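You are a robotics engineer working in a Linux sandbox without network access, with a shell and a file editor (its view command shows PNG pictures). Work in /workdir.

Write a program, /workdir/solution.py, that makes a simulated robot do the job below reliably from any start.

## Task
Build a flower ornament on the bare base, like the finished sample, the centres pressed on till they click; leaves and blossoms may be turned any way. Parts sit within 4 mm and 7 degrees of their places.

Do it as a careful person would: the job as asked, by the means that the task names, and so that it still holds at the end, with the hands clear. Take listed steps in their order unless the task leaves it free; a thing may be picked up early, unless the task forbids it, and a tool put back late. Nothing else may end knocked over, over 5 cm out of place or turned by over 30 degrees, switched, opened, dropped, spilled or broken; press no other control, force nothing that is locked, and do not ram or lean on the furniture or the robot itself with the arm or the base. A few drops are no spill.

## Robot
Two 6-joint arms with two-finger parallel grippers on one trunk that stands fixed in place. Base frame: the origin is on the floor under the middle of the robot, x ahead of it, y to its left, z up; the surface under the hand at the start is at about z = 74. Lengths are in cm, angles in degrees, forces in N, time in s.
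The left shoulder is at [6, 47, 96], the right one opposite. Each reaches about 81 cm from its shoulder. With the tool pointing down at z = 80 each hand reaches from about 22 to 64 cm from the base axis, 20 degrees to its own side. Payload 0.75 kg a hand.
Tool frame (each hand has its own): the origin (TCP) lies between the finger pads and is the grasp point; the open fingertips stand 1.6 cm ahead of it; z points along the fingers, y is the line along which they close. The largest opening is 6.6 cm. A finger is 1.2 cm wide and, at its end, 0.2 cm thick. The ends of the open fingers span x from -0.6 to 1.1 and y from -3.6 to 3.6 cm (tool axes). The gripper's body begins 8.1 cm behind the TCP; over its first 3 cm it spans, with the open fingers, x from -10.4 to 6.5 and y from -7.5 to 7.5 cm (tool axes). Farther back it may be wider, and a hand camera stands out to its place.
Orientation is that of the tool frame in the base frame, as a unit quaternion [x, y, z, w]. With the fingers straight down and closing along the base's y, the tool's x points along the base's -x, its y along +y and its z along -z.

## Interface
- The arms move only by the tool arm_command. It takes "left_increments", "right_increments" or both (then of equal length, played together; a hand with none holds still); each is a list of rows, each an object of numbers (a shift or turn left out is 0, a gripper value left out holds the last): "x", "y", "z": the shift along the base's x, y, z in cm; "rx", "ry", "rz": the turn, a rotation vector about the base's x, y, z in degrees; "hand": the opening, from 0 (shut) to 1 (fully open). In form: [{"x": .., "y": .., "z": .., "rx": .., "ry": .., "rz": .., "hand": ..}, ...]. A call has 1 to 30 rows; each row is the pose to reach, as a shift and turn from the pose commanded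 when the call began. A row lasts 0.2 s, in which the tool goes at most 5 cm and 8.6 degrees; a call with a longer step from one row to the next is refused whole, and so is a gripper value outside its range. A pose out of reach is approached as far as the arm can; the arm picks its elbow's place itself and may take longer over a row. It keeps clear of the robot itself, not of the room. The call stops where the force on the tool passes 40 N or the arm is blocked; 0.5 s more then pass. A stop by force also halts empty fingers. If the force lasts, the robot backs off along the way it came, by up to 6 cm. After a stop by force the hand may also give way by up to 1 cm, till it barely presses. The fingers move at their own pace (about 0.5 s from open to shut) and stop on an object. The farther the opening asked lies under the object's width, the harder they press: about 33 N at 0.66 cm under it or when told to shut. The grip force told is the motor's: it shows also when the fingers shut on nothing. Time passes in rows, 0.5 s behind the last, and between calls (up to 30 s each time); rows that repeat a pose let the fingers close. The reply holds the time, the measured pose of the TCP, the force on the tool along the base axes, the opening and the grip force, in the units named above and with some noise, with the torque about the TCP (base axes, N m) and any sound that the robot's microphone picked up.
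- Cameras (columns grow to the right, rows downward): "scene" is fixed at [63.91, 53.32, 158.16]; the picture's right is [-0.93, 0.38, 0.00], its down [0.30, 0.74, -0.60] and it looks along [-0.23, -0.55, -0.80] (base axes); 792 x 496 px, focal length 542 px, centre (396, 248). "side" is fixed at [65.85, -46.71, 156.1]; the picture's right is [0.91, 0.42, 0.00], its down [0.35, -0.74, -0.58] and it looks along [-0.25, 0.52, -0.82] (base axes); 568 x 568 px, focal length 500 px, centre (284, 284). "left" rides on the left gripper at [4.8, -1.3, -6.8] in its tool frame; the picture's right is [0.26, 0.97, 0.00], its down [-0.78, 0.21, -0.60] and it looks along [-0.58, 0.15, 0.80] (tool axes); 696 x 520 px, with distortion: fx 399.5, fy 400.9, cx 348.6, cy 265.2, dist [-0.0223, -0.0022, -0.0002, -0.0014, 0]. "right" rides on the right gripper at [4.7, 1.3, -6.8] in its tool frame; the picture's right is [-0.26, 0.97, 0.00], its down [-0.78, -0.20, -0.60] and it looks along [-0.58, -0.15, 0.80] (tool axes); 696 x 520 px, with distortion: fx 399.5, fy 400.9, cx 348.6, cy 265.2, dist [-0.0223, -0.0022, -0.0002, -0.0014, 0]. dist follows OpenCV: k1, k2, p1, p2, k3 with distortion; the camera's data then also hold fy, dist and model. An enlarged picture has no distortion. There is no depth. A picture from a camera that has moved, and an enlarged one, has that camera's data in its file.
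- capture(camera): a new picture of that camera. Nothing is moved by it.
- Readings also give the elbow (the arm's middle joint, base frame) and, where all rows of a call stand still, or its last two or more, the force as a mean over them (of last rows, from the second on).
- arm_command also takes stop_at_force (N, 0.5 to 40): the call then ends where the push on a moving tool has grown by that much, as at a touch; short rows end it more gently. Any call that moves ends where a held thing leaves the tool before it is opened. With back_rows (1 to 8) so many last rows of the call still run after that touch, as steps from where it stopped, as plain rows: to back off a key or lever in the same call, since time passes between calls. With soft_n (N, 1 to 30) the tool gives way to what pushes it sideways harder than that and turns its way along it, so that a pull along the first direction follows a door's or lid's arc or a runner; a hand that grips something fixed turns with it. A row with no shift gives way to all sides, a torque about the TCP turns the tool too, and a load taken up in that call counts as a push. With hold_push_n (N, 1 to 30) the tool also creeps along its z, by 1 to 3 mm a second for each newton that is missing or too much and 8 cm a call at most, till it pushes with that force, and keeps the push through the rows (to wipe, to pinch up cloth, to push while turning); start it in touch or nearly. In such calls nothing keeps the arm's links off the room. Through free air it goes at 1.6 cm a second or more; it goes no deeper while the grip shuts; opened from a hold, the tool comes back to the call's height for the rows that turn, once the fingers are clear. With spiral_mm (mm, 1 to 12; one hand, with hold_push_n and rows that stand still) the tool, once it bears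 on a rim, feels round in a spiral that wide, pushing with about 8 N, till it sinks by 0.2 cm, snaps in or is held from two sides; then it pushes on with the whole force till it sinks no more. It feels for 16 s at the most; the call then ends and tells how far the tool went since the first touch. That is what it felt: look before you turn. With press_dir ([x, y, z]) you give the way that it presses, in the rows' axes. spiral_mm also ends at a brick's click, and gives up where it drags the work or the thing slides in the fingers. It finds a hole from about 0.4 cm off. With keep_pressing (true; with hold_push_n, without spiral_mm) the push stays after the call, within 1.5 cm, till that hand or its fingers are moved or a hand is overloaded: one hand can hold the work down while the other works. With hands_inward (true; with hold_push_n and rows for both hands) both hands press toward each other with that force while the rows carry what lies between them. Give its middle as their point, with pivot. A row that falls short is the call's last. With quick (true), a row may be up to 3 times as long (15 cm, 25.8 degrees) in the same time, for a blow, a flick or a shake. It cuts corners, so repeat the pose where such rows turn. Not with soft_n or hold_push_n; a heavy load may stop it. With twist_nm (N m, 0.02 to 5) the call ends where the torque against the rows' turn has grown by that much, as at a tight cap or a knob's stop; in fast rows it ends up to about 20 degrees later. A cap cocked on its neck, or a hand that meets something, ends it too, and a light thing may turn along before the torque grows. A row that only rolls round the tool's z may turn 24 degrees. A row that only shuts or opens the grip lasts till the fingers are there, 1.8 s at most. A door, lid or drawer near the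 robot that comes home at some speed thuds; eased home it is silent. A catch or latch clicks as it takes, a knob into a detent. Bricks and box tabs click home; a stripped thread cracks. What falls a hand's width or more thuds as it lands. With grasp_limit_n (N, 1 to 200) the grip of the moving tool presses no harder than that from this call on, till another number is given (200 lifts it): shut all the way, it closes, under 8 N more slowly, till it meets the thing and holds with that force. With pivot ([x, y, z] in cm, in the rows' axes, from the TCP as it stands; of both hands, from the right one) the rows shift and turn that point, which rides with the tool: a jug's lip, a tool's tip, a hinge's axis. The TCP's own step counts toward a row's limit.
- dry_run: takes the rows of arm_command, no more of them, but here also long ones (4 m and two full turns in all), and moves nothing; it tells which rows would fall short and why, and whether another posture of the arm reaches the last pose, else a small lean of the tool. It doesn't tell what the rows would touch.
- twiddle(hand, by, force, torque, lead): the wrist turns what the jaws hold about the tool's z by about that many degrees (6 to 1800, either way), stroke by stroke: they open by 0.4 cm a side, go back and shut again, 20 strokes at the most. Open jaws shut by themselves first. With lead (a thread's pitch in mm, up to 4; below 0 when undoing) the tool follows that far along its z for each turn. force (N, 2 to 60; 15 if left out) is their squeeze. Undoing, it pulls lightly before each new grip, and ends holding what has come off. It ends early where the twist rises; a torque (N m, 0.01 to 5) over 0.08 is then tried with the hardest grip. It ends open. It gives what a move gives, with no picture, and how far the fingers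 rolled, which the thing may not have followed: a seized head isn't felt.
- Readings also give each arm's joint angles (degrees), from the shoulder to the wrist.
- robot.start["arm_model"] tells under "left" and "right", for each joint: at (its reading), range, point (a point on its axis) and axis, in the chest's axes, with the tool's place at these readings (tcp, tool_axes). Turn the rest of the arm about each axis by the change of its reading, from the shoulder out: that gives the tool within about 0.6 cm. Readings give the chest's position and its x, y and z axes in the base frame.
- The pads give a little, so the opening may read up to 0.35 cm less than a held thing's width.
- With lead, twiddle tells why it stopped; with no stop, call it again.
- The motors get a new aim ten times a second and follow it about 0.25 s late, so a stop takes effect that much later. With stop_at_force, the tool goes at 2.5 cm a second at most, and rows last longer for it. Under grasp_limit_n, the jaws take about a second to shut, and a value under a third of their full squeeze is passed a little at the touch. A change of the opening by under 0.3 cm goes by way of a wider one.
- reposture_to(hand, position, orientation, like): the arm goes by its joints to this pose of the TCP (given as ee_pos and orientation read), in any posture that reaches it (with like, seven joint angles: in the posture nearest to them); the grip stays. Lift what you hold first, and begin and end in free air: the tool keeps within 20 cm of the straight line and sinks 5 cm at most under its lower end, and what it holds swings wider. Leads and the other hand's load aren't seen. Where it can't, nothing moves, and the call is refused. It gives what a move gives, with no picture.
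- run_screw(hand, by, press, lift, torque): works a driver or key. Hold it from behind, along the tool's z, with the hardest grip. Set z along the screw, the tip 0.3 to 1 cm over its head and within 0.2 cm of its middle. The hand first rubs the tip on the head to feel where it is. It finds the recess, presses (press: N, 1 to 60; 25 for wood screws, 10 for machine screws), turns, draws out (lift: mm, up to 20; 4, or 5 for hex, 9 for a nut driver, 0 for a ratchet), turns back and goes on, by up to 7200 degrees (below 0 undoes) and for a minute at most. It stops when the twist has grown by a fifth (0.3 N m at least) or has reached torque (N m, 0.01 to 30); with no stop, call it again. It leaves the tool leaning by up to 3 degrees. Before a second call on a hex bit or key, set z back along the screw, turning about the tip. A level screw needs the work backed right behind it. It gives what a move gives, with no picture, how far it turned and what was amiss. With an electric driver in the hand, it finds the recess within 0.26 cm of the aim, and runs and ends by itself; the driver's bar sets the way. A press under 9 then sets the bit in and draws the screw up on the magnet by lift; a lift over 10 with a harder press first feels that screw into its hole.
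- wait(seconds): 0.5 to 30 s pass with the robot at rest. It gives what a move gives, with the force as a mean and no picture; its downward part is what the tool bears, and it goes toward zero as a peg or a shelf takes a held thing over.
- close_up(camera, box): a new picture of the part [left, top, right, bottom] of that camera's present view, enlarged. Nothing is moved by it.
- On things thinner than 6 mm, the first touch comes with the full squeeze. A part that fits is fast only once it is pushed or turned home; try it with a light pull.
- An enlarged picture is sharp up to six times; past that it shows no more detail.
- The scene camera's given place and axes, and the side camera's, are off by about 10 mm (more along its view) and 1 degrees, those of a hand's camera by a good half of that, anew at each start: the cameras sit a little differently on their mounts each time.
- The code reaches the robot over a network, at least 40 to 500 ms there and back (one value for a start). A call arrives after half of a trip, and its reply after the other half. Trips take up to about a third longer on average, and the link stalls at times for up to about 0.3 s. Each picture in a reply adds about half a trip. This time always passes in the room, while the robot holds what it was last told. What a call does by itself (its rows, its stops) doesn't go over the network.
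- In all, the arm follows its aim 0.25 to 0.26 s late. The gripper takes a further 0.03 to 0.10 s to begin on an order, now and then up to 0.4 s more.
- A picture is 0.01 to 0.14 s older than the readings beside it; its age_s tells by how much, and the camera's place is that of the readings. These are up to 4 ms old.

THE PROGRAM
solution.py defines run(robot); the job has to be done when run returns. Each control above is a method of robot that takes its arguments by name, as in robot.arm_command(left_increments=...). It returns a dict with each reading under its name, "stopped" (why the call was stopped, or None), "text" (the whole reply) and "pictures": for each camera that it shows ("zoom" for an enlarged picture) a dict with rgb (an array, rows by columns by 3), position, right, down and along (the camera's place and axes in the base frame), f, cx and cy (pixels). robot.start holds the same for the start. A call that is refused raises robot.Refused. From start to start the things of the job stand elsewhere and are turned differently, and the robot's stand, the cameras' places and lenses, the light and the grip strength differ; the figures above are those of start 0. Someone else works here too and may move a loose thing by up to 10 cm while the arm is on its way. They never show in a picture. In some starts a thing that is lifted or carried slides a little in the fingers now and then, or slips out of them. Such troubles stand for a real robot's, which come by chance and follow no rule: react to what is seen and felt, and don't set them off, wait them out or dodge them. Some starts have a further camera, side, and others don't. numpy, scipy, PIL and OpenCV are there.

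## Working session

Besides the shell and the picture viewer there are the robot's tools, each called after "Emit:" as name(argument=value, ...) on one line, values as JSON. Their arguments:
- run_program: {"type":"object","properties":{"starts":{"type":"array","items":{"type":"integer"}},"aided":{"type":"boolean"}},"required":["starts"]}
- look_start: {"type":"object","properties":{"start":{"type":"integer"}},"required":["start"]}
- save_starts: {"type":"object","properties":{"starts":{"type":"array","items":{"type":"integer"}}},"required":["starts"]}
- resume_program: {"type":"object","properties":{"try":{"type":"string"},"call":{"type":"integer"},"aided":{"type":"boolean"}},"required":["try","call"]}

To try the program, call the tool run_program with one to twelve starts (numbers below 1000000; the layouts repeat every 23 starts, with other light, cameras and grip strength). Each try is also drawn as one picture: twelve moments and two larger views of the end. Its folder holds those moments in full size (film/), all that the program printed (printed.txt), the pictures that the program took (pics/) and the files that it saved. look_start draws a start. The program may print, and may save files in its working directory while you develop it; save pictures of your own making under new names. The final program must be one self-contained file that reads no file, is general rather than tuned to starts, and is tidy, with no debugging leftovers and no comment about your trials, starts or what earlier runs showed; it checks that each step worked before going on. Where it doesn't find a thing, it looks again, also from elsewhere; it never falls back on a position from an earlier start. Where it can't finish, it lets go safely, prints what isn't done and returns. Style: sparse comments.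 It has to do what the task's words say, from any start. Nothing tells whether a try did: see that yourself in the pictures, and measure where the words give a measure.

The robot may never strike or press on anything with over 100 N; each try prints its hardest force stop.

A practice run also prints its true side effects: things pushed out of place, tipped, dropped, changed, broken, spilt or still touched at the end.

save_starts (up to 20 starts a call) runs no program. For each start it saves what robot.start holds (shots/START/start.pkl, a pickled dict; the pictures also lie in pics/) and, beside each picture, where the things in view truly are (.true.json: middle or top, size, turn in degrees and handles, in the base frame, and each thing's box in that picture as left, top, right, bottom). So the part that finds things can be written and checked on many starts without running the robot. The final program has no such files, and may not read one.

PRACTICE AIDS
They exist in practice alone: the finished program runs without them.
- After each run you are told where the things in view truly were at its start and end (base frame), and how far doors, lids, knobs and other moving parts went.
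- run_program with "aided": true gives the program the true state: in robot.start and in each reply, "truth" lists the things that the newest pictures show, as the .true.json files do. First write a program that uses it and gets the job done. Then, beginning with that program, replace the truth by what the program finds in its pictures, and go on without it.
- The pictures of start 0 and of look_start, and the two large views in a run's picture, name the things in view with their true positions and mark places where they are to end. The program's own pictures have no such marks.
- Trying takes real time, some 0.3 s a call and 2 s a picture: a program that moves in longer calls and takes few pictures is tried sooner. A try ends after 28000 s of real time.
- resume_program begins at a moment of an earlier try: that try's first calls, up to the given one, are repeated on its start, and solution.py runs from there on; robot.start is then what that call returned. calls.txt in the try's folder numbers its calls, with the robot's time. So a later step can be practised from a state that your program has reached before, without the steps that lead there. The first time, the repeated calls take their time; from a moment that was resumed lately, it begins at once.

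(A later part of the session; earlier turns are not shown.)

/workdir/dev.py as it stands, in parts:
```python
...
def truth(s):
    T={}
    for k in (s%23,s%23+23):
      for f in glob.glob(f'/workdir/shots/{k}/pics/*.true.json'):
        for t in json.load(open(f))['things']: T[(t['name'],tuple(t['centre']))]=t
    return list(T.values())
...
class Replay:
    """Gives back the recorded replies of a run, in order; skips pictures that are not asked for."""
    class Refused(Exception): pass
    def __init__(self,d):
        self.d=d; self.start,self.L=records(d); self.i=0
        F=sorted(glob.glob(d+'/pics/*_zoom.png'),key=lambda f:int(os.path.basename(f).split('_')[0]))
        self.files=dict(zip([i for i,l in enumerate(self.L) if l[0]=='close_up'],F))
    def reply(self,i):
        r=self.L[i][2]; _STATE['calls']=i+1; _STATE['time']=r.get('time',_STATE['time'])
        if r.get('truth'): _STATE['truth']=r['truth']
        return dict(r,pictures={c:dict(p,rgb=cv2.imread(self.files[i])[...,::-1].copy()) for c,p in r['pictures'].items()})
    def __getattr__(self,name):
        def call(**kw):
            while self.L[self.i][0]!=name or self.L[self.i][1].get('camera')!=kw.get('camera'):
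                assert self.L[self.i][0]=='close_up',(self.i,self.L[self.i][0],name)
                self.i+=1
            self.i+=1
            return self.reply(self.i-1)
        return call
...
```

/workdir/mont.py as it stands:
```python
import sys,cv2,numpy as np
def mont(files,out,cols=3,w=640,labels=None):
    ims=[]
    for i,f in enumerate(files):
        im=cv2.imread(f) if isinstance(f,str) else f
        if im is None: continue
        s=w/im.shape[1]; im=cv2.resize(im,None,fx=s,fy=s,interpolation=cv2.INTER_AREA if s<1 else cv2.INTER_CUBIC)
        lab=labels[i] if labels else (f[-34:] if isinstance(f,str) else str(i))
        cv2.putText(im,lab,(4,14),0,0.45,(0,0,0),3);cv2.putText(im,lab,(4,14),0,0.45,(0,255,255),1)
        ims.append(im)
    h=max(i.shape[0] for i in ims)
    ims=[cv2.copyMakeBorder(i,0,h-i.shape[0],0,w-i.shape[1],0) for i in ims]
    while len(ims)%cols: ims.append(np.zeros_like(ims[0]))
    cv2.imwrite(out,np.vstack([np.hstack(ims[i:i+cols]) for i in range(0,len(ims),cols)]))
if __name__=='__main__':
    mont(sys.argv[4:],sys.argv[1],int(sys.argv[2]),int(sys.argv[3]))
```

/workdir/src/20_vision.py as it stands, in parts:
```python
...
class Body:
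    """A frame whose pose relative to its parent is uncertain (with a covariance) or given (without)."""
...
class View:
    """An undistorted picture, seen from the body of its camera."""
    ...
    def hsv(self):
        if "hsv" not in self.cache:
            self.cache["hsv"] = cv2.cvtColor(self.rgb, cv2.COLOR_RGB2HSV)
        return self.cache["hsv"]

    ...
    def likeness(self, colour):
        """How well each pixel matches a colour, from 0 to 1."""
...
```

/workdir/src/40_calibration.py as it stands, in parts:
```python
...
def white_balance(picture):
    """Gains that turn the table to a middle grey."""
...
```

View /workdir/v/a.jpg

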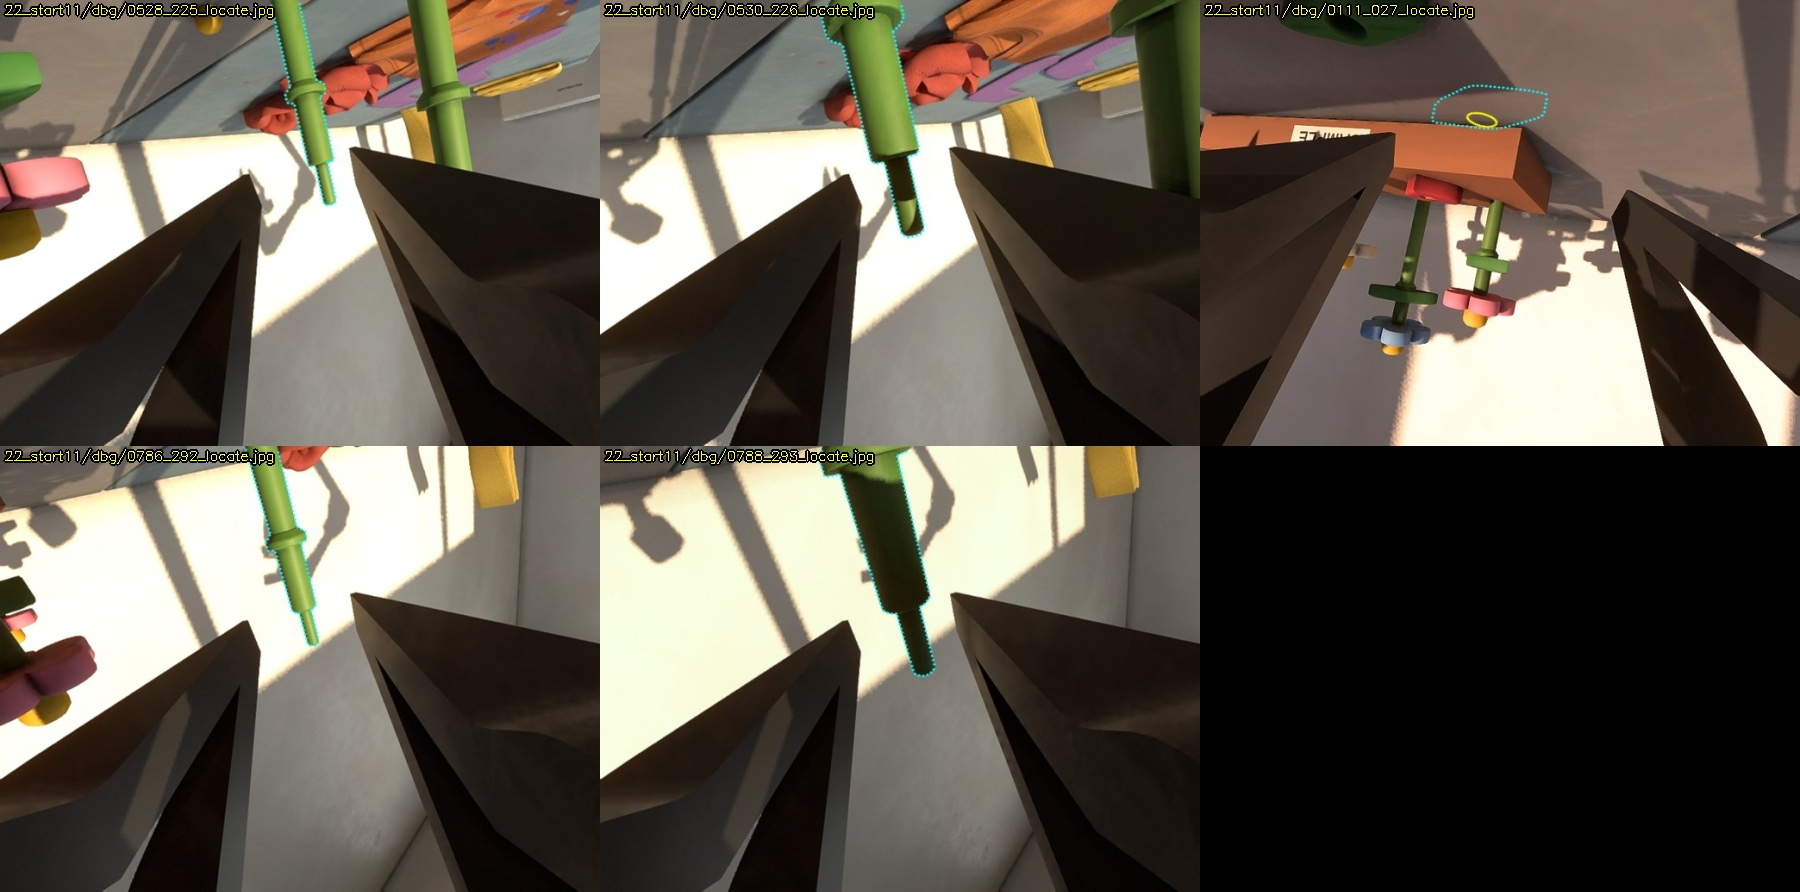

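```bash
cd /workdir && python3 - <<'E'
from dev import *
R=Replay('runs/022_start11')
g=white_balance(R.start['pictures']['right']); print(g)
for i,pts in ((787,[(350,130),(360,150),(372,220),(330,60),(310,20),(250,300),(500,250)]),(529,[(352,205),(358,240),(330,120),(250,300),(500,250)])):
    p=R.reply(i)['pictures']['zoom']; v=View(p,Body(np.eye(4)),g)
    for x,y in pts: print(i,x,y,p['rgb'][y,x],v.hsv[y,x],v.likeness('green')[y,x])
E
grep -h "locate" runs/022_*/log.txt | awk '{for(i=1;i<=NF;i++) if($i=="lean"){print $4,$(i-3)}}' | sort -k1,1 -k2,2n | awk '{a[$1]=a[$1]" "$2} END{for(k in a) print k, substr(a[k],1,260)}'
```

```text
[1.03 1.13 1.18]
787 350 130 [27 24  7] [60.62  0.7   0.11] 0.0
787 360 150 [27 25  6] [59.24  0.73  0.11] 0.0
787 372 220 [33 29 14] [54.89  0.49  0.14] 0.0
787 330 60 [30 33 11] [74.89  0.64  0.15] 1.0
787 310 20 [101 107  46] [74.78  0.54  0.48] 1.0
787 250 300 [33 28 23] [33.65  0.22  0.13] 0.0
787 500 250 [32 22 15] [27.65  0.48  0.13] 0.0
529 352 205 [37 29  5] [48.63  0.85  0.15] 0.0
529 358 240 [144 143  68] [69.54  0.5   0.64] 0.692543
529 330 120 [133 148  59] [78.4   0.58  0.65] 1.0
529 250 300 [31 25 18] [34.46  0.33  0.13] 0.0
529 500 250 [26 17 11] [27.12  0.49  0.11] 0.0
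centre  0.63 0.68 0.70 0.71 0.71 0.72 0.72 0.73 0.74 0.76 0.77 0.78 0.78 0.80 0.81 0.84 0.85 0.85 0.85 0.89 0.92 0.94 0.96 0.97 0.98 0.99 1.00 1.00 1.00 1.00 1.00 1.00 1.00 1.00 1.00 1.00 1.00 1.00 1.00 1.00 1.00 1.00 1.00 1.00 1.00 1.00 1.00 1.00 1.00 1.00 1.00 1.00
leaf  0.00 0.04 0.46 0.56 0.67 0.69 0.74 0.77 0.77 0.83 0.83 0.84 0.85 0.85 0.85 0.86 0.86 0.89 0.89 0.89 0.89 0.89 0.90 0.90 0.91 0.91 0.92 0.92 0.92 0.93 0.93 0.93 0.93 0.93 0.93 0.93 0.94 0.94 0.94 0.95 0.95 0.95 0.95 0.95 0.95 0.95 0.95 0.95 0.96 0.96 0.96 0.97
heart  0.00 0.00 0.67 0.76 0.88 0.90 0.92 0.92 0.92 0.93 0.93 0.94 0.95 0.95 0.95 0.95 0.95 0.96 0.96 0.97 0.97 0.97 0.98 0.98 0.98 0.98 0.98 0.98 0.98 0.98 0.98 0.98 0.98 0.98 0.98 0.98 0.98 0.98 0.98 0.98 0.99 0.99 0.99 0.99 0.99 0.99 0.99 0.99 0.99 0.99 0.99 0.99
blossom  0.50 0.54 0.65 0.66 0.69 0.70 0.71 0.72 0.74 0.74 0.74 0.75 0.76 0.78 0.79 0.80 0.80 0.81 0.81 0.84 0.84 0.85 0.85 0.85 0.85 0.85 0.86 0.86 0.87 0.88 0.88 0.89 0.91 0.91 0.92 0.93 0.93 0.94 0.94 0.95 0.95 0.95 0.95 0.95 0.95 0.95 0.95 0.95 0.95 0.95 0.95 0.96
stem  0.00 0.26 0.28 0.28 0.28 0.28 0.29 0.29 0.29 0.30 0.30 0.30 0.32 0.45 0.47 0.47 0.47 0.48 0.51 0.58 0.81 0.85 0.85 0.86 0.87 0.87 0.87 0.88 0.88 0.88 0.88 0.89 0.89 0.89 0.89 0.89 0.90 0.90 0.90 0.91 0.91 0.91 0.91 0.92 0.92 0.92 0.92 0.92 0.92 0.92 0.92 0.92
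```

```bash
cd /workdir && sed -n '/^\[88 /,/^\[111 /p' runs/022_start12/log.txt | cut -c1-220 | head -30; echo ...; sed -n '/^\[377 /,/^\[512 /p' runs/022_start12/log.txt | cut -c1-200 | head -150
```

```text
[88 183]   inspect 0.83 14.06 0.03 lean [-0.42  0.15] [0. 0.] [ 0.8  14.06  0.86 12.51]
[88 183] MOVE the orange heart [ 43.81 -18.09  73.99] -2.88 right (-42, np.float64(0.39), -0.0) 37 to the orange heart
[90 190]   locate heart [ 43.49 -18.2   73.98] -49.37 0.99 16.12 0.99 lean 0.06 anchor [-0.1   0.03 -0.15]
[92 193]   locate heart [ 43.49 -18.18  73.97] -49.21 0.99 15.23 0.99 lean 0.27 anchor [-0.14  0.03 -0.2 ]
[94 198]   at part [-0.11  0.07 -0.01]
[97 202]   hold 3.52 [-0.08 -0.03 -0.03  0.35 -0.65  3.25] [0.85]
[97 202] FAILED the orange heart can't be put on as it is held
[109 225] check base [(np.float64(-0.20893219138619656), array([-0., -0.,  0.,  0.,  0., -0.])), (np.float64(-0.2216921047970004), array([-0.01,  0.01,  0.  ,  0.  ,  0.  , -0.  ])), (np.float64(-55.206111004948), array(
[111 232]   spot the orange heart [33.4  13.27 74.58] 112.51 0.10 12.51 1.00
...
[377 776]   inspect 0.85 3.99 0.00 lean [-0.16  0.85] [-0.23  0.87] [1.   3.99 0.65 2.88]
[377 776] MOVE the 13.6 cm stem [43.01 28.44 75.04] -0.15 left (240, 0.0, 0.0) 27 to the 13.6 cm stem
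[379 782]   locate stem [42.29 26.97 75.17] 0.00 1.00 19.26 0.71 lean 0.23 anchor [ 0.89 -0.02  1.36]
[381 786]   locate stem [42.27 26.95 75.18] 0.00 0.99 15.57 0.57 lean 0.26 anchor [ 0.9  -0.02  1.38]
[383 790]   at part [0.01 0.09 0.1 ]
[386 795]   hold 1.07 [-0.08 -0.08 -0.05 -0.03  0.67  1.18] [0.98]
[388 799]   hold 1.08 [  1.68   2.51   0.41  13.92 -10.49   6.68] [0.57 0.96]
[389 799]   sight left [ 0.99 16.14] 0.00 [0.87] [26.42] True off [3.29 1.16 4.22] hand [ 0.13  0.23  0.01  1.36 -0.77 -0.85] lean [0. 0.]
[390 799]   sight scene [ 0.82 13.94] 2.60 [0.93] [26.69] True off [3.09 1.03 4.21] hand [ 0.03  0.06 -0.    0.61 -0.32 -4.31] lean [0. 0.]
[392 804]   sight right [ 0.84 24.02] 5.57 [0.84] [43.35] True off [3.13 1.03 4.12] hand [ 0.06  0.09 -0.01  0.88 -0.5  -2.63] lean [0. 0.]
[393 809]   dip 0.65 [-0.87 -0.42  1.85] trim [-0.44  0.69 -0.7 ] [ 0.9  0.8 11.8]
[394 809]   sight scene [ 0.82 14.38] 2.38 [0.98] [27.53] True off [0.32 0.02 4.04] hand [ 0.74  0.97  0.03  5.6  -4.49  3.43] lean [0. 0.]
[395 809]   sight right [ 0.92 24.78] 5.89 [0.85] [42.94] True off [0.29 0.08 3.98] hand [ 0.69  1.   -0.02  5.81 -4.19  1.51] lean [0. 0.]
[396 813]   dip 0.50 [-0.5  -0.49  1.82] trim [-0.7  0.7 -0.7] [-0.3  0.5 16. ]
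[397 815]   dip -0.50 [-0.94 -0.6   1.75] trim [-0.7  0.7 -0.7] [ 1.3 -0.5 19.4]
[398 818]   dip 0.60 [-0.19 -0.09  1.67] trim [-0.7  0.7 -0.7] [-0.4  2.2 15.2]
[399 818]   sight scene [ 0.83 14.57] 2.86 [0.97] [26.57] True off [ 0.66 -0.21  3.93] hand [ 0.76  0.4   0.03  2.22 -4.45 -0.77] lean [0. 0.]
[400 818]   sight right [ 0.92 25.05] 5.74 [0.82] [42.04] True off [ 0.6  -0.02  3.98] hand [ 0.59  0.54  0.04  3.12 -3.4  -1.33] lean [0. 0.]
[401 822]   dip 0.50 [-0.4  -0.23  1.85] trim [-0.7  0.7 -0.7] [ 0.4  1.3 15.4]
[402 824]   dip -0.50 [-0.91 -0.49  1.66] trim [-0.7  0.7 -0.7] [-0.4 -0.5 19.9]
[403 827]   dip 0.60 [-0.25 -0.14  1.62] trim [-0.7  0.7 -0.7] [ 2.2  0.6 12.8]
[404 827]   sight scene [ 0.81 14.83] 2.43 [0.98] [26.62] True off [ 0.55 -0.08  3.77] hand [ 0.68  0.43  0.05  2.47 -3.97 -3.02] lean [0. 0.]
[405 827]   sight right [ 0.92 24.72] 5.86 [0.83] [41.33] True off [0.5  0.07 3.98] hand [ 0.5   0.58  0.09  3.36 -2.88 -0.88] lean [0. 0.]
[406 831]   dip 0.50 [-0.61 -0.4   1.82] trim [-0.7  0.7 -0.7] [ 1.8 -0.2 15.3]
[407 833]   dip -0.50 [-0.94 -0.54  1.65] trim [-0.7  0.7 -0.7] [-0.3 -0.1 20.6]
[408 836]   dip 0.60 [-0.3  -0.11  1.66] trim [-0.7  0.7 -0.7] [ 2.2  0.4 13.1]
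[409 836]   sight scene [ 0.8  14.75] 2.50 [0.98] [26.8] True off [0.55 0.15 3.63] hand [ 0.64  0.57  0.05  3.19 -3.77  0.67] lean [0. 0.]
[410 836]   sight right [ 0.9  24.68] 5.80 [0.8] [40.7] True off [0.5  0.27 3.99] hand [ 0.42  0.74  0.12  4.34 -2.42  0.8 ] lean [0. 0.]
[411 840]   dip 0.50 [-0.64 -0.29  1.88] trim [-0.7  0.7 -0.7] [-2.3  0.4 14.2]
[412 842]   dip -0.50 [-1.28 -0.54  1.81] trim [-0.7  0.7 -0.7] [-1.  -0.2 19.6]
[413 845]   dip 0.60 [-0.57 -0.25  1.85] trim [-0.7  0.7 -0.7] [-2.5  0.3 13.9]
[414 845]   sight scene [ 0.81 14.88] 2.73 [0.98] [27.67] True off [0.48 0.22 3.63] hand [ 0.68  0.83  0.05  4.87 -3.83 -3.09] lean [0. 0.]
[415 845]   sight right [ 0.91 24.84] 5.81 [0.75] [40.55] True off [0.45 0.26 3.99] hand [ 0.51  0.95  0.11  5.54 -2.96 -0.68] lean [0. 0.]
[416 849]   dip 0.50 [-0.72 -0.19  1.88] trim [-0.7  0.7 -0.7] [-1.2  0.2 14.6]
[417 852]   dip -0.50 [-1.21 -0.4   1.84] trim [-0.7  0.7 -0.7] [-2.4  0.7 19.8]
[418 854]   dip 0.60 [-0.54 -0.1   1.9 ] trim [-0.7  0.7 -0.7] [-1.9  0.7 13.7]
[419 854]   sight scene [ 0.83 15.21] 2.78 [0.98] [28.37] True off [0.46 0.24 3.68] hand [ 0.71  0.74  0.04  4.49 -3.93 -5.08] lean [0. 0.]
[420 854]   sight right [ 0.92 24.46] 5.72 [0.71] [40.84] True off [0.46 0.24 3.99] hand [ 0.6   0.84  0.1   4.87 -3.51  0.35] lean [0. 0.]
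[421 858]   dip 0.50 [-0.63 -0.08  1.42] trim [-0.7  0.7 -0.7] [-2.5  0.5 16.2]
[422 861]   dip -0.50 [-1.03 -0.28  1.42] trim [-0.7  0.7 -0.7] [-2.9  1.2 19.8]
[423 863]   dip 0.60 [-0.33  0.04  1.42] trim [-0.7  0.7 -0.7] [-1.9  1.2 12.6]
[424 863]   sight scene [ 0.79 14.74] 2.49 [0.98] [26.75] True off [0.54 0.04 3.81] hand [ 0.7   0.38  0.06  2.34 -4.    0.94] lean [0. 0.]
[425 863]   sight right [ 0.93 24.84] 5.88 [0.69] [41.22] True off [0.46 0.31 4.  ] hand [ 0.45  0.61  0.09  3.59 -2.6   4.34] lean [0. 0.]
[426 868]   dip 0.50 [-0.55  0.    1.93] trim [-0.7  0.7 -0.7] [-3.2  1.2 17.3]
[427 870]   dip -0.50 [-0.9  -0.16  1.98] trim [-0.7  0.7 -0.7] [-3.3  1.  23.3]
[428 873]   dip 0.60 [-0.36 -0.    1.94] trim [-0.7  0.7 -0.7] [-1.7  1.1 16.1]
[431 882]   hold 1.06 [ 0.17  0.1   0.4   0.05 -0.87 -0.31] [0.72 0.8  0.75]
[432 882]   sight left [ 0.85 13.71] 0.00 [0.] [0.] False off [0.54 0.02 4.12] hand [0. 0. 0. 0. 0. 0.] lean [0. 0.]
[433 882]   sight scene [ 0.81 16.37] 3.35 [1.] [26.22] True off [ 0.65 -1.02  4.21] hand [ 0.14 -0.75  0.01 -4.36 -0.92  1.21] lean [0. 0.]
[434 882]   sight right [ 0.93 24.4 ] 5.77 [0.68] [42.62] True off [ 0.4  -0.03  4.03] hand [-0.03 -0.01 -0.01 -0.    0.06  1.77] lean [0. 0.]
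[435 888]   dip 0.65 [-0.66 -0.79  1.9 ] trim [-0.7   0.48 -0.7 ] [-0.8  1.9 12.1]
[436 888]   sight scene [ 0.86 14.98] 2.81 [0.96] [26.2] True off [ 0.14 -0.48  4.17] hand [ 0.7   0.38  0.03  2.69 -4.26 -0.85] lean [0. 0.]
[437 888]   sight right [ 0.92 24.09] 5.81 [0.7] [43.75] True off [ 0.09 -0.33  4.01] hand [ 0.67  0.44 -0.    2.86 -4.16  1.17] lean [0. 0.]
[438 892]   dip 0.50 [ 0.34  0.23 -0.06] trim [-0.55  0.31 -0.39] [0.1 1.3 4.8]
[439 894]   dip -0.50 [ 0.11 -0.1  -0.21] trim [-0.55  0.31 -0.39] [-0.9  2.1  9.1]
[440 897]   dip 0.60 [ 0.55  0.47 -0.17] trim [-0.26  0.04  0.03] [-0.5  1.6  1.6]
[441 897]   sight scene [ 0.85 15.03] 2.73 [0.39] [25.09] False off [0.55 0.47 1.93] hand [0. 0. 0. 0. 0. 0.] lean [0. 0.]
[442 897]   sight right [ 0.97 21.78] 5.21 [0.7] [34.2] True off [0.03 0.12 1.95] hand [-0.4  -0.25 -0.   -1.35  2.32 -2.46] lean [0. 0.]
[443 901]   dip 0.50 [-0.02  0.06  0.27] trim [-0.23  0.06  0.16] [-1.1  3.4  3. ]
[444 903]   dip -0.50 [-0.18 -0.13 -0.2 ] trim [-0.23  0.06  0.16] [-0.9  2.   5. ]
[445 906]   dip 0.60 [-0.01  0.04  0.48] trim [-0.21  0.06  0.23] [-0.9  2.1  2.7]
[446 906]   sight scene [ 0.8  14.83] 2.15 [0.48] [25.66] False off [-0.01  0.04  2.58] hand [0. 0. 0. 0. 0. 0.] lean [0. 0.]
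[447 906]   sight right [ 0.98 23.93] 7.12 [0.69] [35.08] True off [-0.31  0.75  2.57] hand [-0.29  0.59 -0.    3.68  1.62  5.13] lean [0. 0.]
[448 910]   dip 0.50 [-0.32  0.57  0.44] trim [0.08 0.27 0.26] [-2.2  1.   1.8]
[449 912]   dip -0.50 [-0.47  0.32 -0.22] trim [0.08 0.27 0.26] [-2.7  1.1  3.6]
[450 915]   dip 0.60 [-0.31  0.38  0.75] trim [0.27 0.47 0.18] [-1.5 -0.1  2.4]
[451 915]   sight scene [ 0.81 15.57] 2.42 [0.52] [25.89] False off [-0.31  0.38  2.85] hand [0. 0. 0. 0. 0. 0.] lean [0. 0.]
[452 915]   sight right [ 0.95 24.05] 6.94 [0.67] [35.33] True off [-0.44  1.13  2.9 ] hand [-0.08  0.55  0.01  3.11  0.27  3.22] lean [0. 0.]
[453 919]   dip 0.50 [-0.63  0.67  0.55] trim [0.6  0.7  0.15] [-3.6 -1.7  3.3]
[454 921]   dip -0.50 [-0.94  0.26  0.18] trim [0.6  0.7  0.15] [-5.5 -0.7  8.2]
[455 924]   dip 0.60 [-0.52  0.38  0.81] trim [0.7  0.7  0.04] [-4.6 -2.   4.2]
[456 924]   sight scene [ 0.82 15.2 ] 2.23 [0.57] [26.15] True off [ 0.05 -0.13  2.96] hand [ 0.41 -0.11  0.02 -0.22 -2.55 -5.5 ] lean [0. 0.]
[457 924]   sight right [ 0.93 24.67] 5.68 [0.78] [38.3] True off [ 0.02 -0.02  2.82] hand [ 0.41 -0.09 -0.01 -0.42 -2.54 -2.13] lean [0. 0.]
[458 928]   dip 0.50 [-0.36 -0.02  0.48] trim [0.67 0.7  0.05] [-3.  -1.   3.2]
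[459 930]   dip -0.50 [-0.58 -0.06 -0.23] trim [0.67 0.7  0.05] [-2.7 -0.5  5.6]
[460 932]   dip 0.60 [-0.42  0.01  0.55] trim [0.64 0.7  0.08] [-2.4 -0.8  2.1]
[461 932]   sight scene [ 0.82 15.38] 2.62 [1.] [23.4] True off [ 0.13 -0.42  2.79] hand [ 0.49 -0.25  0.02 -1.08 -2.94  2.48] lean [0. 0.]
[462 932]   sight right [ 0.93 24.58] 5.76 [0.78] [37.95] True off [ 0.01 -0.03  2.63] hand [ 0.41 -0.01 -0.01  0.14 -2.47  6.11] lean [0. 0.]
[463 937]   dip 0.50 [-0.27 -0.08  0.46] trim [0.58 0.7  0.1 ] [-2.9 -1.5  3.2]
[464 939]   dip -0.50 [-0.34 -0.19 -0.19] trim [0.58 0.7  0.1 ] [-3.9  1.   4.5]
[465 942]   dip 0.60 [-0.12 -0.01  0.57] trim [0.57 0.7  0.11] [-2.7 -1.   2.8]
[466 942]   sight scene [ 0.77 15.37] 2.01 [1.] [24.04] True off [ 0.13 -0.41  2.81] hand [ 0.22 -0.27  0.02 -1.21 -1.34 -0.17] lean [0. 0.]
[467 942]   sight right [ 0.92 25.24] 5.78 [0.79] [38.04] True off [ 0.04 -0.01  2.65] hand [ 0.16 -0.02 -0.01  0.04 -0.98  3.58] lean [0. 0.]
[468 946]   dip 0.50 [-0.13 -0.16  0.52] trim [0.47 0.7  0.1 ] [-2.5  0.6  2.5]
[469 948]   dip -0.50 [-0.05 -0.05 -0.25] trim [0.47 0.7  0.1 ] [-2.8  0.   5.6]
[470 951]   dip 0.60 [-0.1  -0.11  0.56] trim [0.41 0.7  0.12] [-3.1 -0.3  3.7]
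[473 955]   hold 1.04 [ 0.34  0.02  0.03 -0.35 -1.81  0.58] [0.85 0.84 0.78]
[474 955]   sight left [ 0.87 12.71] 0.00 [0.] [0.] False off [0.13 0.04 3.85] hand [0. 0. 0. 0. 0. 0.] lean [0. 0.]
[475 955]   sight scene [ 0.76 16.2 ] 2.68 [1.] [25.54] True off [ 0.26 -0.99  3.92] hand [-0.03 -0.73  0.01 -4.18  0.04 -0.25] lean [0. 0.]
[476 955]   sight right [ 0.92 23.8 ] 5.75 [0.82] [42.41] True off [ 0.02 -0.13  3.82] hand [-0.02 -0.03 -0.   -0.12  0.01  0.11] lean [0. 0.]
[477 961]   dip 0.65 [-0.43 -0.62  2.  ] trim [-0.57  0.3  -0.7 ] [-1.3  2.6 12. ]
[478 961]   sight scene [ 0.84 15.3 ] 2.59 [0.96] [27.48] True off [ 0.24 -0.44  4.18] hand [ 0.59  0.09  0.01  0.63 -3.69  1.01] lean [0. 0.]
[479 961]   sight right [ 0.93 24.39] 5.85 [0.73] [43.17] True off [ 0.19 -0.21  4.04] hand [ 0.59  0.22 -0.01  1.46 -3.64 -3.18] lean [0. 0.]
[480 965]   dip 0.50 [-0.22 -0.58  1.98] trim [-0.7   0.38 -0.7 ] [-2.4  4.6 18.1]
[481 968]   dip -0.50 [-0.32 -0.72  2.01] trim [-0.7   0.38 -0.7 ] [-1.8  2.8 24.8]
[482 970]   dip 0.60 [ 0.05 -0.3   1.96] trim [-0.7   0.34 -0.7 ] [-2.1  3.4 18.7]
[483 970]   sight scene [ 0.86 16.09] 3.07 [0.97] [27.91] True off [ 0.24 -0.59  4.2 ] hand [ 0.17 -0.22  0.02 -1.03 -1.2   0.71] lean [0. 0.]
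[484 970]   sight right [ 0.75 23.96] 5.71 [0.74] [42.79] True off [ 0.15 -0.07  3.89] hand [ 0.23  0.11 -0.04  0.68 -1.44  1.98] lean [0. 0.]
[485 974]   dip 0.50 [0.39 0.4  0.06] trim [-0.46  0.15 -0.46] [-1.6  1.1  5.8]
[486 977]   dip -0.50 [ 0.11  0.09 -0.37] trim [-0.46  0.15 -0.46] [-0.9  1.2  7.9]
[487 979]   dip -1.57 [-0.23 -0.19 -0.39] trim [-0.46  0.15 -0.46] [-2.   1.7 15.2]
[488 981] FAILED the 13.6 cm stem can't be put on as it is held
[492 995]   ! left stopped in row 13 (left hand): the force on the tool passed its limit at 43 N (the readings are from after the stop); the commanded pose is now the measured one stopped in row 13 (l
[492 995] FAILED the left arm was stopped: stopped in row 13 (left hand): the force on the tool passed its limit at 43 N (the readings are from after the stop); the commanded pose is now the measured 
[493 996]   ! left None stops so far: 1, the hardest at 43 N 0.00
[511 1037]   stem [47.25 27.75 74.  ] 13.60 [47.29 27.72] 0.96 3
[511 1037]   stem [47.25 27.75 74.  ] 15.60 [47.39 27.68] 0.87 3
[511 1037]   stem [49.25 30.5  74.  ] 13.60 [49.56 30.39] 0.27 3
[511 1037]   stem [49.25 30.5  74.  ] 15.60 [48.69 29.39] 0.34 3
[511 1037]   stem [40.   1.5 74. ] 13.60 [39.59  1.52] 0.06 4
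[511 1037]   stem [40.   1.5 74. ] 15.60 [39.7  1.6] 0.05 4
[511 1037]   stem [51.5  33.25 74.  ] 13.60 [51.43 33.02] 0.16 3
[511 1037]   stem [51.5  33.25 74.  ] 15.60 [51.07 32.54] 0.13 3
[512 1043] MOVE the 13.6 cm stem [47.29 27.72 74.83] -0.08 left (192, 0.0, 0.0) 27 to the 13.6 cm stem
```

```bash
cd /workdir && grep -E "  stem \[| part the .*stem" runs/022_start12/log.txt | cut -c1-200 | head -34; python3 - <<'E'
from dev import *
for t in truth(12): print(t['name'],t['centre'],t.get('yaw'))
E
ls runs/022_start12/dbg | grep -E "^0(379|381|386|388|39[0-5])"
```

```text
[46 80]   stem [36.75 25.75 74.  ] 9.60 [36.67 25.55] 0.81 4
[46 80]   stem [36.75 25.75 74.  ] 11.60 [36.71 25.82] 0.41 4
[46 80]   stem [36.75 25.75 74.  ] 13.60 [36.77 25.75] 0.34 4
[46 80]   stem [36.75 25.75 74.  ] 15.60 [36.75 25.74] 0.33 4
[46 80]   stem [42.   26.75 74.  ] 9.60 [42.14 26.98] 0.51 4
[46 80]   stem [42.   26.75 74.  ] 11.60 [42.12 26.93] 0.54 4
[46 80]   stem [42.   26.75 74.  ] 13.60 [42.3  27.24] 0.63 4
[46 80]   stem [42.   26.75 74.  ] 15.60 [41.7  26.26] 0.84 4
[46 80]   stem [47.25 27.75 74.  ] 9.60 [47.59 28.11] 0.38 4
[46 80]   stem [47.25 27.75 74.  ] 11.60 [47.53 27.95] 0.55 4
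[46 80]   stem [47.25 27.75 74.  ] 13.60 [47.1  27.39] 0.63 4
[46 80]   stem [47.25 27.75 74.  ] 15.60 [48.03 28.7 ] 0.44 4
[46 80]   stem [31.25 24.75 74.  ] 9.60 [31.44 24.78] 0.69 4
[46 80]   stem [31.25 24.75 74.  ] 11.60 [31.36 24.61] 0.95 4
[46 80]   stem [31.25 24.75 74.  ] 13.60 [31.24 24.45] 0.65 4
[46 80]   stem [31.25 24.75 74.  ] 15.60 [31.27 24.63] 0.47 4
[46 80]   stem [43.75 29.5  74.  ] 9.60 [43.79 29.67] 0.45 4
[46 80]   stem [43.75 29.5  74.  ] 11.60 [43.29 28.94] 0.56 4
[46 80]   stem [43.75 29.5  74.  ] 13.60 [43.01 28.44] 0.75 4
[46 80]   stem [43.75 29.5  74.  ] 15.60 [43.26 28.92] 0.62 4
[46 80]   stem [45.25 32.5  74.  ] 9.60 [45.33 32.46] 0.47 4
[46 80]   stem [45.25 32.5  74.  ] 11.60 [44.85 31.72] 0.50 4
[46 80]   stem [45.25 32.5  74.  ] 13.60 [44.92 31.78] 0.52 4
[46 80]   stem [45.25 32.5  74.  ] 15.60 [43.86 29.79] 0.58 4
[46 80]   stem [47.   35.25 74.  ] 9.60 [46.52 34.65] 0.50 4
[46 80]   stem [47.   35.25 74.  ] 11.60 [46.57 34.74] 0.49 4
[46 80]   stem [47.   35.25 74.  ] 13.60 [46.05 33.95] 0.50 4
[46 80]   stem [47.   35.25 74.  ] 15.60 [45.94 33.61] 0.51 4
[46 80]   stem [49.25 30.5  74.  ] 9.60 [49.82 31.02] 0.53 4
[46 80]   stem [49.25 30.5  74.  ] 11.60 [49.08 30.06] 0.66 4
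[46 80]   stem [49.25 30.5  74.  ] 13.60 [49.87 31.14] 0.64 4
[46 80]   stem [49.25 30.5  74.  ] 15.60 [49.13 30.21] 0.61 4
[55 80] part the 11.6 cm stem [31.36 24.61] 0.00 0.95
[55 80] part the 15.6 cm stem [41.7  26.26] 0.00 0.84
bare clay base [45.5, 4.2, 76.2] 96.0
short stem [31.2, 24.5, 80.7] -79.0
clay leaf pair [54.7, 23.5, 74.5] 4.0
pink clay blossom [21.7, 16.3, 74.5] -114.0
tallest stem [41.8, 26.5, 82.7] -79.0
clay leaf pair [28.4, -8.2, 74.5] -90.0
blue clay blossom [20.6, 5.6, 74.5] -64.0
shortest stem [36.5, 25.5, 79.7] -79.0
clay leaf pair [61.9, -12.6, 74.5] 69.0
white clay blossom [53.0, -16.4, 74.5] -35.0
tall stem [47.1, 27.6, 81.7] -79.0
clay leaf pair [30.4, 1.3, 74.5] 116.0
purple clay blossom [32.2, -18.3, 74.5] 7.0
red heart bead [52.9, -23.8, 74.6] -179.0
orange heart bead [43.4, -18.5, 74.6] -49.0
flower centre [53.2, 31.6, 74.7] -84.0
0379_121_locate.jpg
0381_122_locate.jpg
0386_123_hold.jpg
0388_124_hold.jpg
0390_126_sight.jpg
0392_127_sight.jpg
0394_128_sight.jpg
0395_129_sight.jpg
```

```bash
cd /workdir && for s in 20 21 22; do echo == $s; grep -E "MOVE|FAILED|NO WAY|  !|check base|cpu|askew|  push" runs/022_start$s/log.txt | sed 's/np.float64//g' | cut -c1-150 | grep -v "stops so far" | head -60; done
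```

```text
== 20
[47 75] MOVE the red heart [ 47.93 -28.4   74.  ] -1.17 right (138, (-0.39), -0.0) 37 to the red heart
[70 137] MOVE the orange heart [ 25.93 -13.37  74.  ] -0.68 right (90, (0.64), -0.0) 10 to the orange heart
[112 202] MOVE the green leaf [66.62 -7.28 74.  ] -4.73 right (110, 0.0, -2.2) 48 to [ 28. -19.  74.]
[119 225]   askew 3.45
[121 228] FAILED the green leaf did not come to rest between the fingers
[121 228] MOVE the green leaf [66.48 -7.25 73.98] -5.47 right (110, 0.0, -2.2) 48 to [ 28. -19.  74.]
[123 239] FAILED the green leaf lies otherwise than planned
[123 239] MOVE the green leaf [66.28 -7.19 73.97] -4.10 right (140, 0.0, -1.3) 48 to [ 25. -12.  74.]
[139 275] MOVE the green leaf [61.21 18.38 74.  ] -3.28 left (0, 0.0, 0.0) 10 to [39.  8. 74.]
[146 300]   ! left stopped in row 4 (left hand): the force on the tool passed its limit at 43 N (the readings are from after the stop); the commanded 
[146 300] FAILED the left arm was stopped: stopped in row 4 (left hand): the force on the tool passed its limit at 43 N (the readings are from after t
[146 300] MOVE the green leaf [61.12 18.61 73.99] -3.36 left (346, 0.0, -0.15) 10 to [39.  8. 74.]
[163 334] MOVE the 9.6 cm stem [42.5  21.96 74.84] -0.17 left (72, 0.0, 0.0) 38 to the 9.6 cm stem
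[195 387] MOVE the green leaf [ 24.94 -11.82  74.  ] -0.11 right (180, 0.0, 0.0) 32 to the leaf on the 9.6 cm stem
[224 442] MOVE the white blossom [ 57.72 -21.09  74.  ] -0.24 right (72, 0.57, 0.0) 32 to the blossom on the 9.6 cm stem
[249 480] MOVE the yellow centre [40.83  0.92 73.99] -0.15 right (36, 0.0, 0.0) 32 to the centre on the 9.6 cm stem
[276 522] MOVE the 11.6 cm stem [37.26 23.09 74.82] -0.10 left (72, 0.0, 0.0) 27 to the 11.6 cm stem
[320 596] MOVE the green leaf [38.66  8.07 74.  ] -0.04 left (180, 0.0, 0.0) 19 to the leaf on the 11.6 cm stem
[346 644] MOVE the pink blossom [31.19 11.23 73.98] -0.01 left (108, -0.57, 0.0) 26 to the blossom on the 11.6 cm stem
[372 686] MOVE the yellow centre [26.35 27.81 74.  ] -0.01 left (192, 0.0, 0.0) 26 to the centre on the 11.6 cm stem
[396 729] MOVE the 13.6 cm stem [52.95 19.59 74.86] -0.94 left (252, 0.0, 0.0) 55 to the 13.6 cm stem
[465 844] MOVE the green leaf [39.89 -7.58 74.01] -0.16 right (0, 0.0, 0.0) 19 to the leaf on the 13.6 cm stem
[494 904] MOVE the purple blossom [ 37.16 -15.84  74.01] -0.01 right (324, -0.57, 0.0) 26 to the blossom on the 13.6 cm stem
[503 923]   ! right stopped in row 11 (right hand): the held thing left the tool; the commanded pose is now the measured one stopped in row 11 (right 
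[503 923] FAILED the right arm was stopped: stopped in row 11 (right hand): the held thing left the tool; the commanded pose is now the measured one
[506 927] MOVE the purple blossom [44.91 -6.34 76.06] -1.52 right (180, -0.57, 0.0) 40 to the blossom on the 13.6 cm stem
[531 972] MOVE the yellow centre [47.35 28.87 73.99] -2.17 left (336, 0.0, 0.0) 48 to the centre on the 13.6 cm stem
[562 1024] MOVE the 15.6 cm stem [47.74 20.77 74.86] -0.07 left (72, 0.0, 0.0) 38 to the 15.6 cm stem
[588 1079] MOVE the green leaf [37.36 29.34 74.03] -1.72 left (346, 0.0, -0.15) 37 to the leaf on the 15.6 cm stem
[616 1123] MOVE the blue blossom [34.19  1.52 74.01] -0.23 left (216, 0.57, 0.0) 32 to the blossom on the 15.6 cm stem
[642 1168] NO WAY the centre on the 15.6 cm stem [array([63.17,  2.79, 74.  ])]
[642 1168] NO WAY the centre on the 15.6 cm stem [array([63.17,  2.79, 74.  ])]
[642 1168] NO WAY the centre on the 15.6 cm stem [array([63.17,  2.79, 74.  ])]
[643 1177] cpu 262.44
== 21
[46 83] MOVE the red heart [62.58 -2.35 73.97] -4.71 right (-79, (-0.64), -0.6) 40 to [ 34. -12.  74.]
[54 128] FAILED the red heart is not in the fingers
[56 132] NO WAY the red heart [array([64.82, -1.26, 74.  ])]
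[56 132] MOVE the orange heart [36.46 -4.16 73.99] -0.05 right (90, (0.64), -0.0) 19 to the orange heart
[85 193] MOVE the green leaf [63.08  7.88 73.99] -4.29 left (40, 0.0, -1.3) 37 to [24.  1. 74.]
[93 215]   askew 0.02
[95 219] FAILED the green leaf did not come to rest between the fingers
[95 219] MOVE the green leaf [62.88  7.94 73.97] -4.76 left (27, 0.0, -0.7) 32 to [24.  1. 74.]
[112 257] MOVE the green leaf [ 64.75 -11.24  74.  ] -3.80 right (90, 0.0, -1.5) 32 to [ 30. -14.  74.]
[128 314] MOVE the 9.6 cm stem [43.28 18.79 74.88] -0.30 left (84, 0.0, 0.0) 47 to the 9.6 cm stem
[210 450] MOVE the green leaf [ 29.98 -13.63  74.  ] -0.11 right (180, 0.0, 0.0) 32 to the leaf on the 9.6 cm stem
[238 511] MOVE the white blossom [ 57.24 -20.67  74.  ] -0.21 right (72, 0.57, 0.0) 26 to the blossom on the 9.6 cm stem
[268 559] MOVE the yellow centre [23.14 19.33 74.  ] -0.67 left (156, 0.0, 0.0) 42 to the centre on the 9.6 cm stem
[275 579] FAILED the yellow centre is not in the fingers
[278 589] MOVE the yellow centre [22.24 19.91 73.99] -0.78 left (204, 0.0, 0.0) 42 to the centre on the 9.6 cm stem
[296 628]   ! left None heard: snap 1.72
[303 635] MOVE the 11.6 cm stem [37.89 18.67 74.83] -0.14 left (108, 0.0, 0.0) 38 to the 11.6 cm stem
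[329 682] MOVE the green leaf [24.02  0.58 74.  ] -0.07 left (0, 0.0, 0.0) 19 to the leaf on the 11.6 cm stem
[358 739] MOVE the pink blossom [31.61  5.38 74.  ] -0.01 left (72, 0.57, 0.0) 26 to the blossom on the 11.6 cm stem
[383 782] MOVE the yellow centre [62.34 25.26 73.98] -0.01 left (312, 0.0, 0.0) 26 to the centre on the 11.6 cm stem
[405 822]   ! left None heard: snap 1.76
[410 826] MOVE the 13.6 cm stem [54.02 18.92 74.81] -1.25 left (252, 0.0, 0.0) 55 to the 13.6 cm stem
[438 881] FAILED in insertion out of reach
[439 883] FAILED out of reach
[450 904] check base [((-0.729410859299378), array([-0.02,  0.  ,  0.  ,  0.  ,  0.  , -0.  ])), ((0.3297737212829759), array([ 0.04,  0.01,  0.  ,  0
[466 942] MOVE the 13.6 cm stem [29.63 15.39 74.21] -0.55 right (0, 0.0, 0.0) 72 to the 13.6 cm stem
[496 1001] MOVE the green leaf [ 37.52 -19.43  74.02] -0.01 right (180, 0.0, 0.0) 26 to the leaf on the 13.6 cm stem
[524 1058] MOVE the purple blossom [ 44.91 -26.7   74.02] -0.01 right (252, -0.57, 0.0) 26 to the blossom on the 13.6 cm stem
[556 1116] MOVE the yellow centre [41.79 13.23 73.99] -0.80 right (60, 0.0, 0.0) 37 to the centre on the 13.6 cm stem
[577 1163]   ! right None heard: snap 1.78
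[583 1169] MOVE the 15.6 cm stem [48.55 18.95 74.88] -0.10 left (60, 0.0, 0.0) 38 to the 15.6 cm stem
[634 1281] MOVE the green leaf [27.35 -6.17 74.01] -1.05 right (180, 0.0, 0.0) 42 to the leaf on the 15.6 cm stem
[663 1336] MOVE the blue blossom [35.57 26.13 74.04] -0.26 left (252, -0.57, 0.0) 32 to the blossom on the 15.6 cm stem
[691 1385] MOVE the yellow centre [42.99 26.27 73.98] -0.20 left (204, 0.0, 0.0) 32 to the centre on the 15.6 cm stem
[711 1425]   ! left None heard: snap 1.79
[717 1431] NO WAY the red heart [array([64.82, -1.26, 74.  ])]
[717 1431] NO WAY the red heart [array([64.82, -1.26, 74.  ])]
[718 1439] cpu 290.05
== 22
[55 73] MOVE the red heart [ 67.72 -21.07  73.96] -3.15 right (42, (-0.39), -0.0) 42 to [ 25. -13.  74.]
[68 140] MOVE the red heart [ 25.15 -12.9   74.  ] -0.14 right (90, (0.64), -0.0) 26 to the red heart
[92 181] MOVE the orange heart [ 40.81 -19.79  73.99] -0.47 right (-90, (-0.64), -0.0) 10 to the orange heart
[123 234] MOVE the yellow centre [64.83 -4.25 74.01] -4.53 right (48, 0.0, 0.0) 48 to [ 42. -12.  74.]
[133 262]   ! right stopped in row 6 (right hand): the held thing left the tool; the commanded pose is now the measured one stopped in row 6 (right ha
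[133 262] FAILED the right arm was stopped: stopped in row 6 (right hand): the held thing left the tool; the commanded pose is now the measured one
[141 271] MOVE the green leaf [ 64.81 -11.08  74.  ] -3.82 right (40, 0.0, -1.3) 32 to [25. -7. 74.]
[157 323] MOVE the yellow centre [64.47 -4.91 73.98] -3.98 right (60, 0.0, 0.0) 51 to [ 42. -12.  74.]
[166 349] FAILED the yellow centre is not in the fingers
[173 354] MOVE the yellow centre [64.71 -5.59 73.98] -5.01 right (48, 0.0, 0.0) 42 to [ 42. -12.  74.]
[186 389] MOVE the 9.6 cm stem [33.97 10.32 74.82] -0.28 right (96, 0.0, 0.0) 38 to the 9.6 cm stem
[237 468] MOVE the green leaf [ 37.95 -34.91  74.  ] -0.01 right (180, 0.0, 0.0) 26 to the leaf on the 9.6 cm stem
[265 520] MOVE the white blossom [ 61.62 -33.8   74.07] -0.04 right (0, 0.57, 0.0) 26 to the blossom on the 9.6 cm stem
[290 556] MOVE the yellow centre [42.64 -4.62 73.98] -0.01 right (36, 0.0, 0.0) 26 to the centre on the 9.6 cm stem
[316 615]   ! right None heard: snap 1.76
[323 623] MOVE the 11.6 cm stem [28.6   9.71 74.81] -0.03 left (84, 0.0, 0.0) 38 to the 11.6 cm stem
[356 681] MOVE the green leaf [25.34 -6.68 74.  ] -0.51 right (0, 0.0, 0.0) 37 to the leaf on the 11.6 cm stem
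[387 739] MOVE the pink blossom [30.81  0.21 74.01] -0.38 left (36, -0.57, 0.0) 32 to the blossom on the 11.6 cm stem
[413 782] MOVE the yellow centre [ 42.08 -11.38  74.  ] -0.45 left (12, 0.0, 0.0) 37 to the centre on the 11.6 cm stem
[441 827]   ! left None heard: snap 1.76
[447 832] MOVE the 13.6 cm stem [44.85 11.52 74.76] -0.68 right (84, 0.0, 0.0) 55 to the 13.6 cm stem
[495 916] MOVE the green leaf [ 35.03 -26.67  74.01] -0.01 right (180, 0.0, 0.0) 26 to the leaf on the 13.6 cm stem
[522 966] MOVE the purple blossom [ 50.19 -30.98  73.98] -0.01 right (144, 0.57, 0.0) 26 to the blossom on the 13.6 cm stem
[525 976] FAILED the purple blossom is not where it was taken to be
[575 1042] MOVE the purple blossom [ 50.09 -30.88  74.01] -0.01 right (108, -0.57, 0.0) 26 to the blossom on the 13.6 cm stem
[577 1048] FAILED the purple blossom is not where it was taken to be
[624 1108] NO WAY the blossom on the 13.6 cm stem []
[624 1108] MOVE the 15.6 cm stem [39.49 11.01 74.78] -0.03 right (60, 0.0, 0.0) 38 to the 15.6 cm stem
[659 1173] MOVE the green leaf [ 35.25 -11.14  74.  ] -0.21 right (180, 0.0, 0.0) 32 to the leaf on the 15.6 cm stem
[689 1227] MOVE the blue blossom [ 31.1  -19.28  74.01] -0.11 right (288, 0.57, 0.0) 32 to the blossom on the 15.6 cm stem
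[715 1270] MOVE the yellow centre [56.97  9.16 73.99] -2.12 left (276, 0.0, 0.0) 48 to the centre on the 15.6 cm stem
[737 1308]   ! left None heard: snap 1.78
[792 1389] NO WAY the blossom on the 13.6 cm stem []
[841 1460] NO WAY the blossom on the 13.6 cm stem []
[841 1460] cpu 318.45
```

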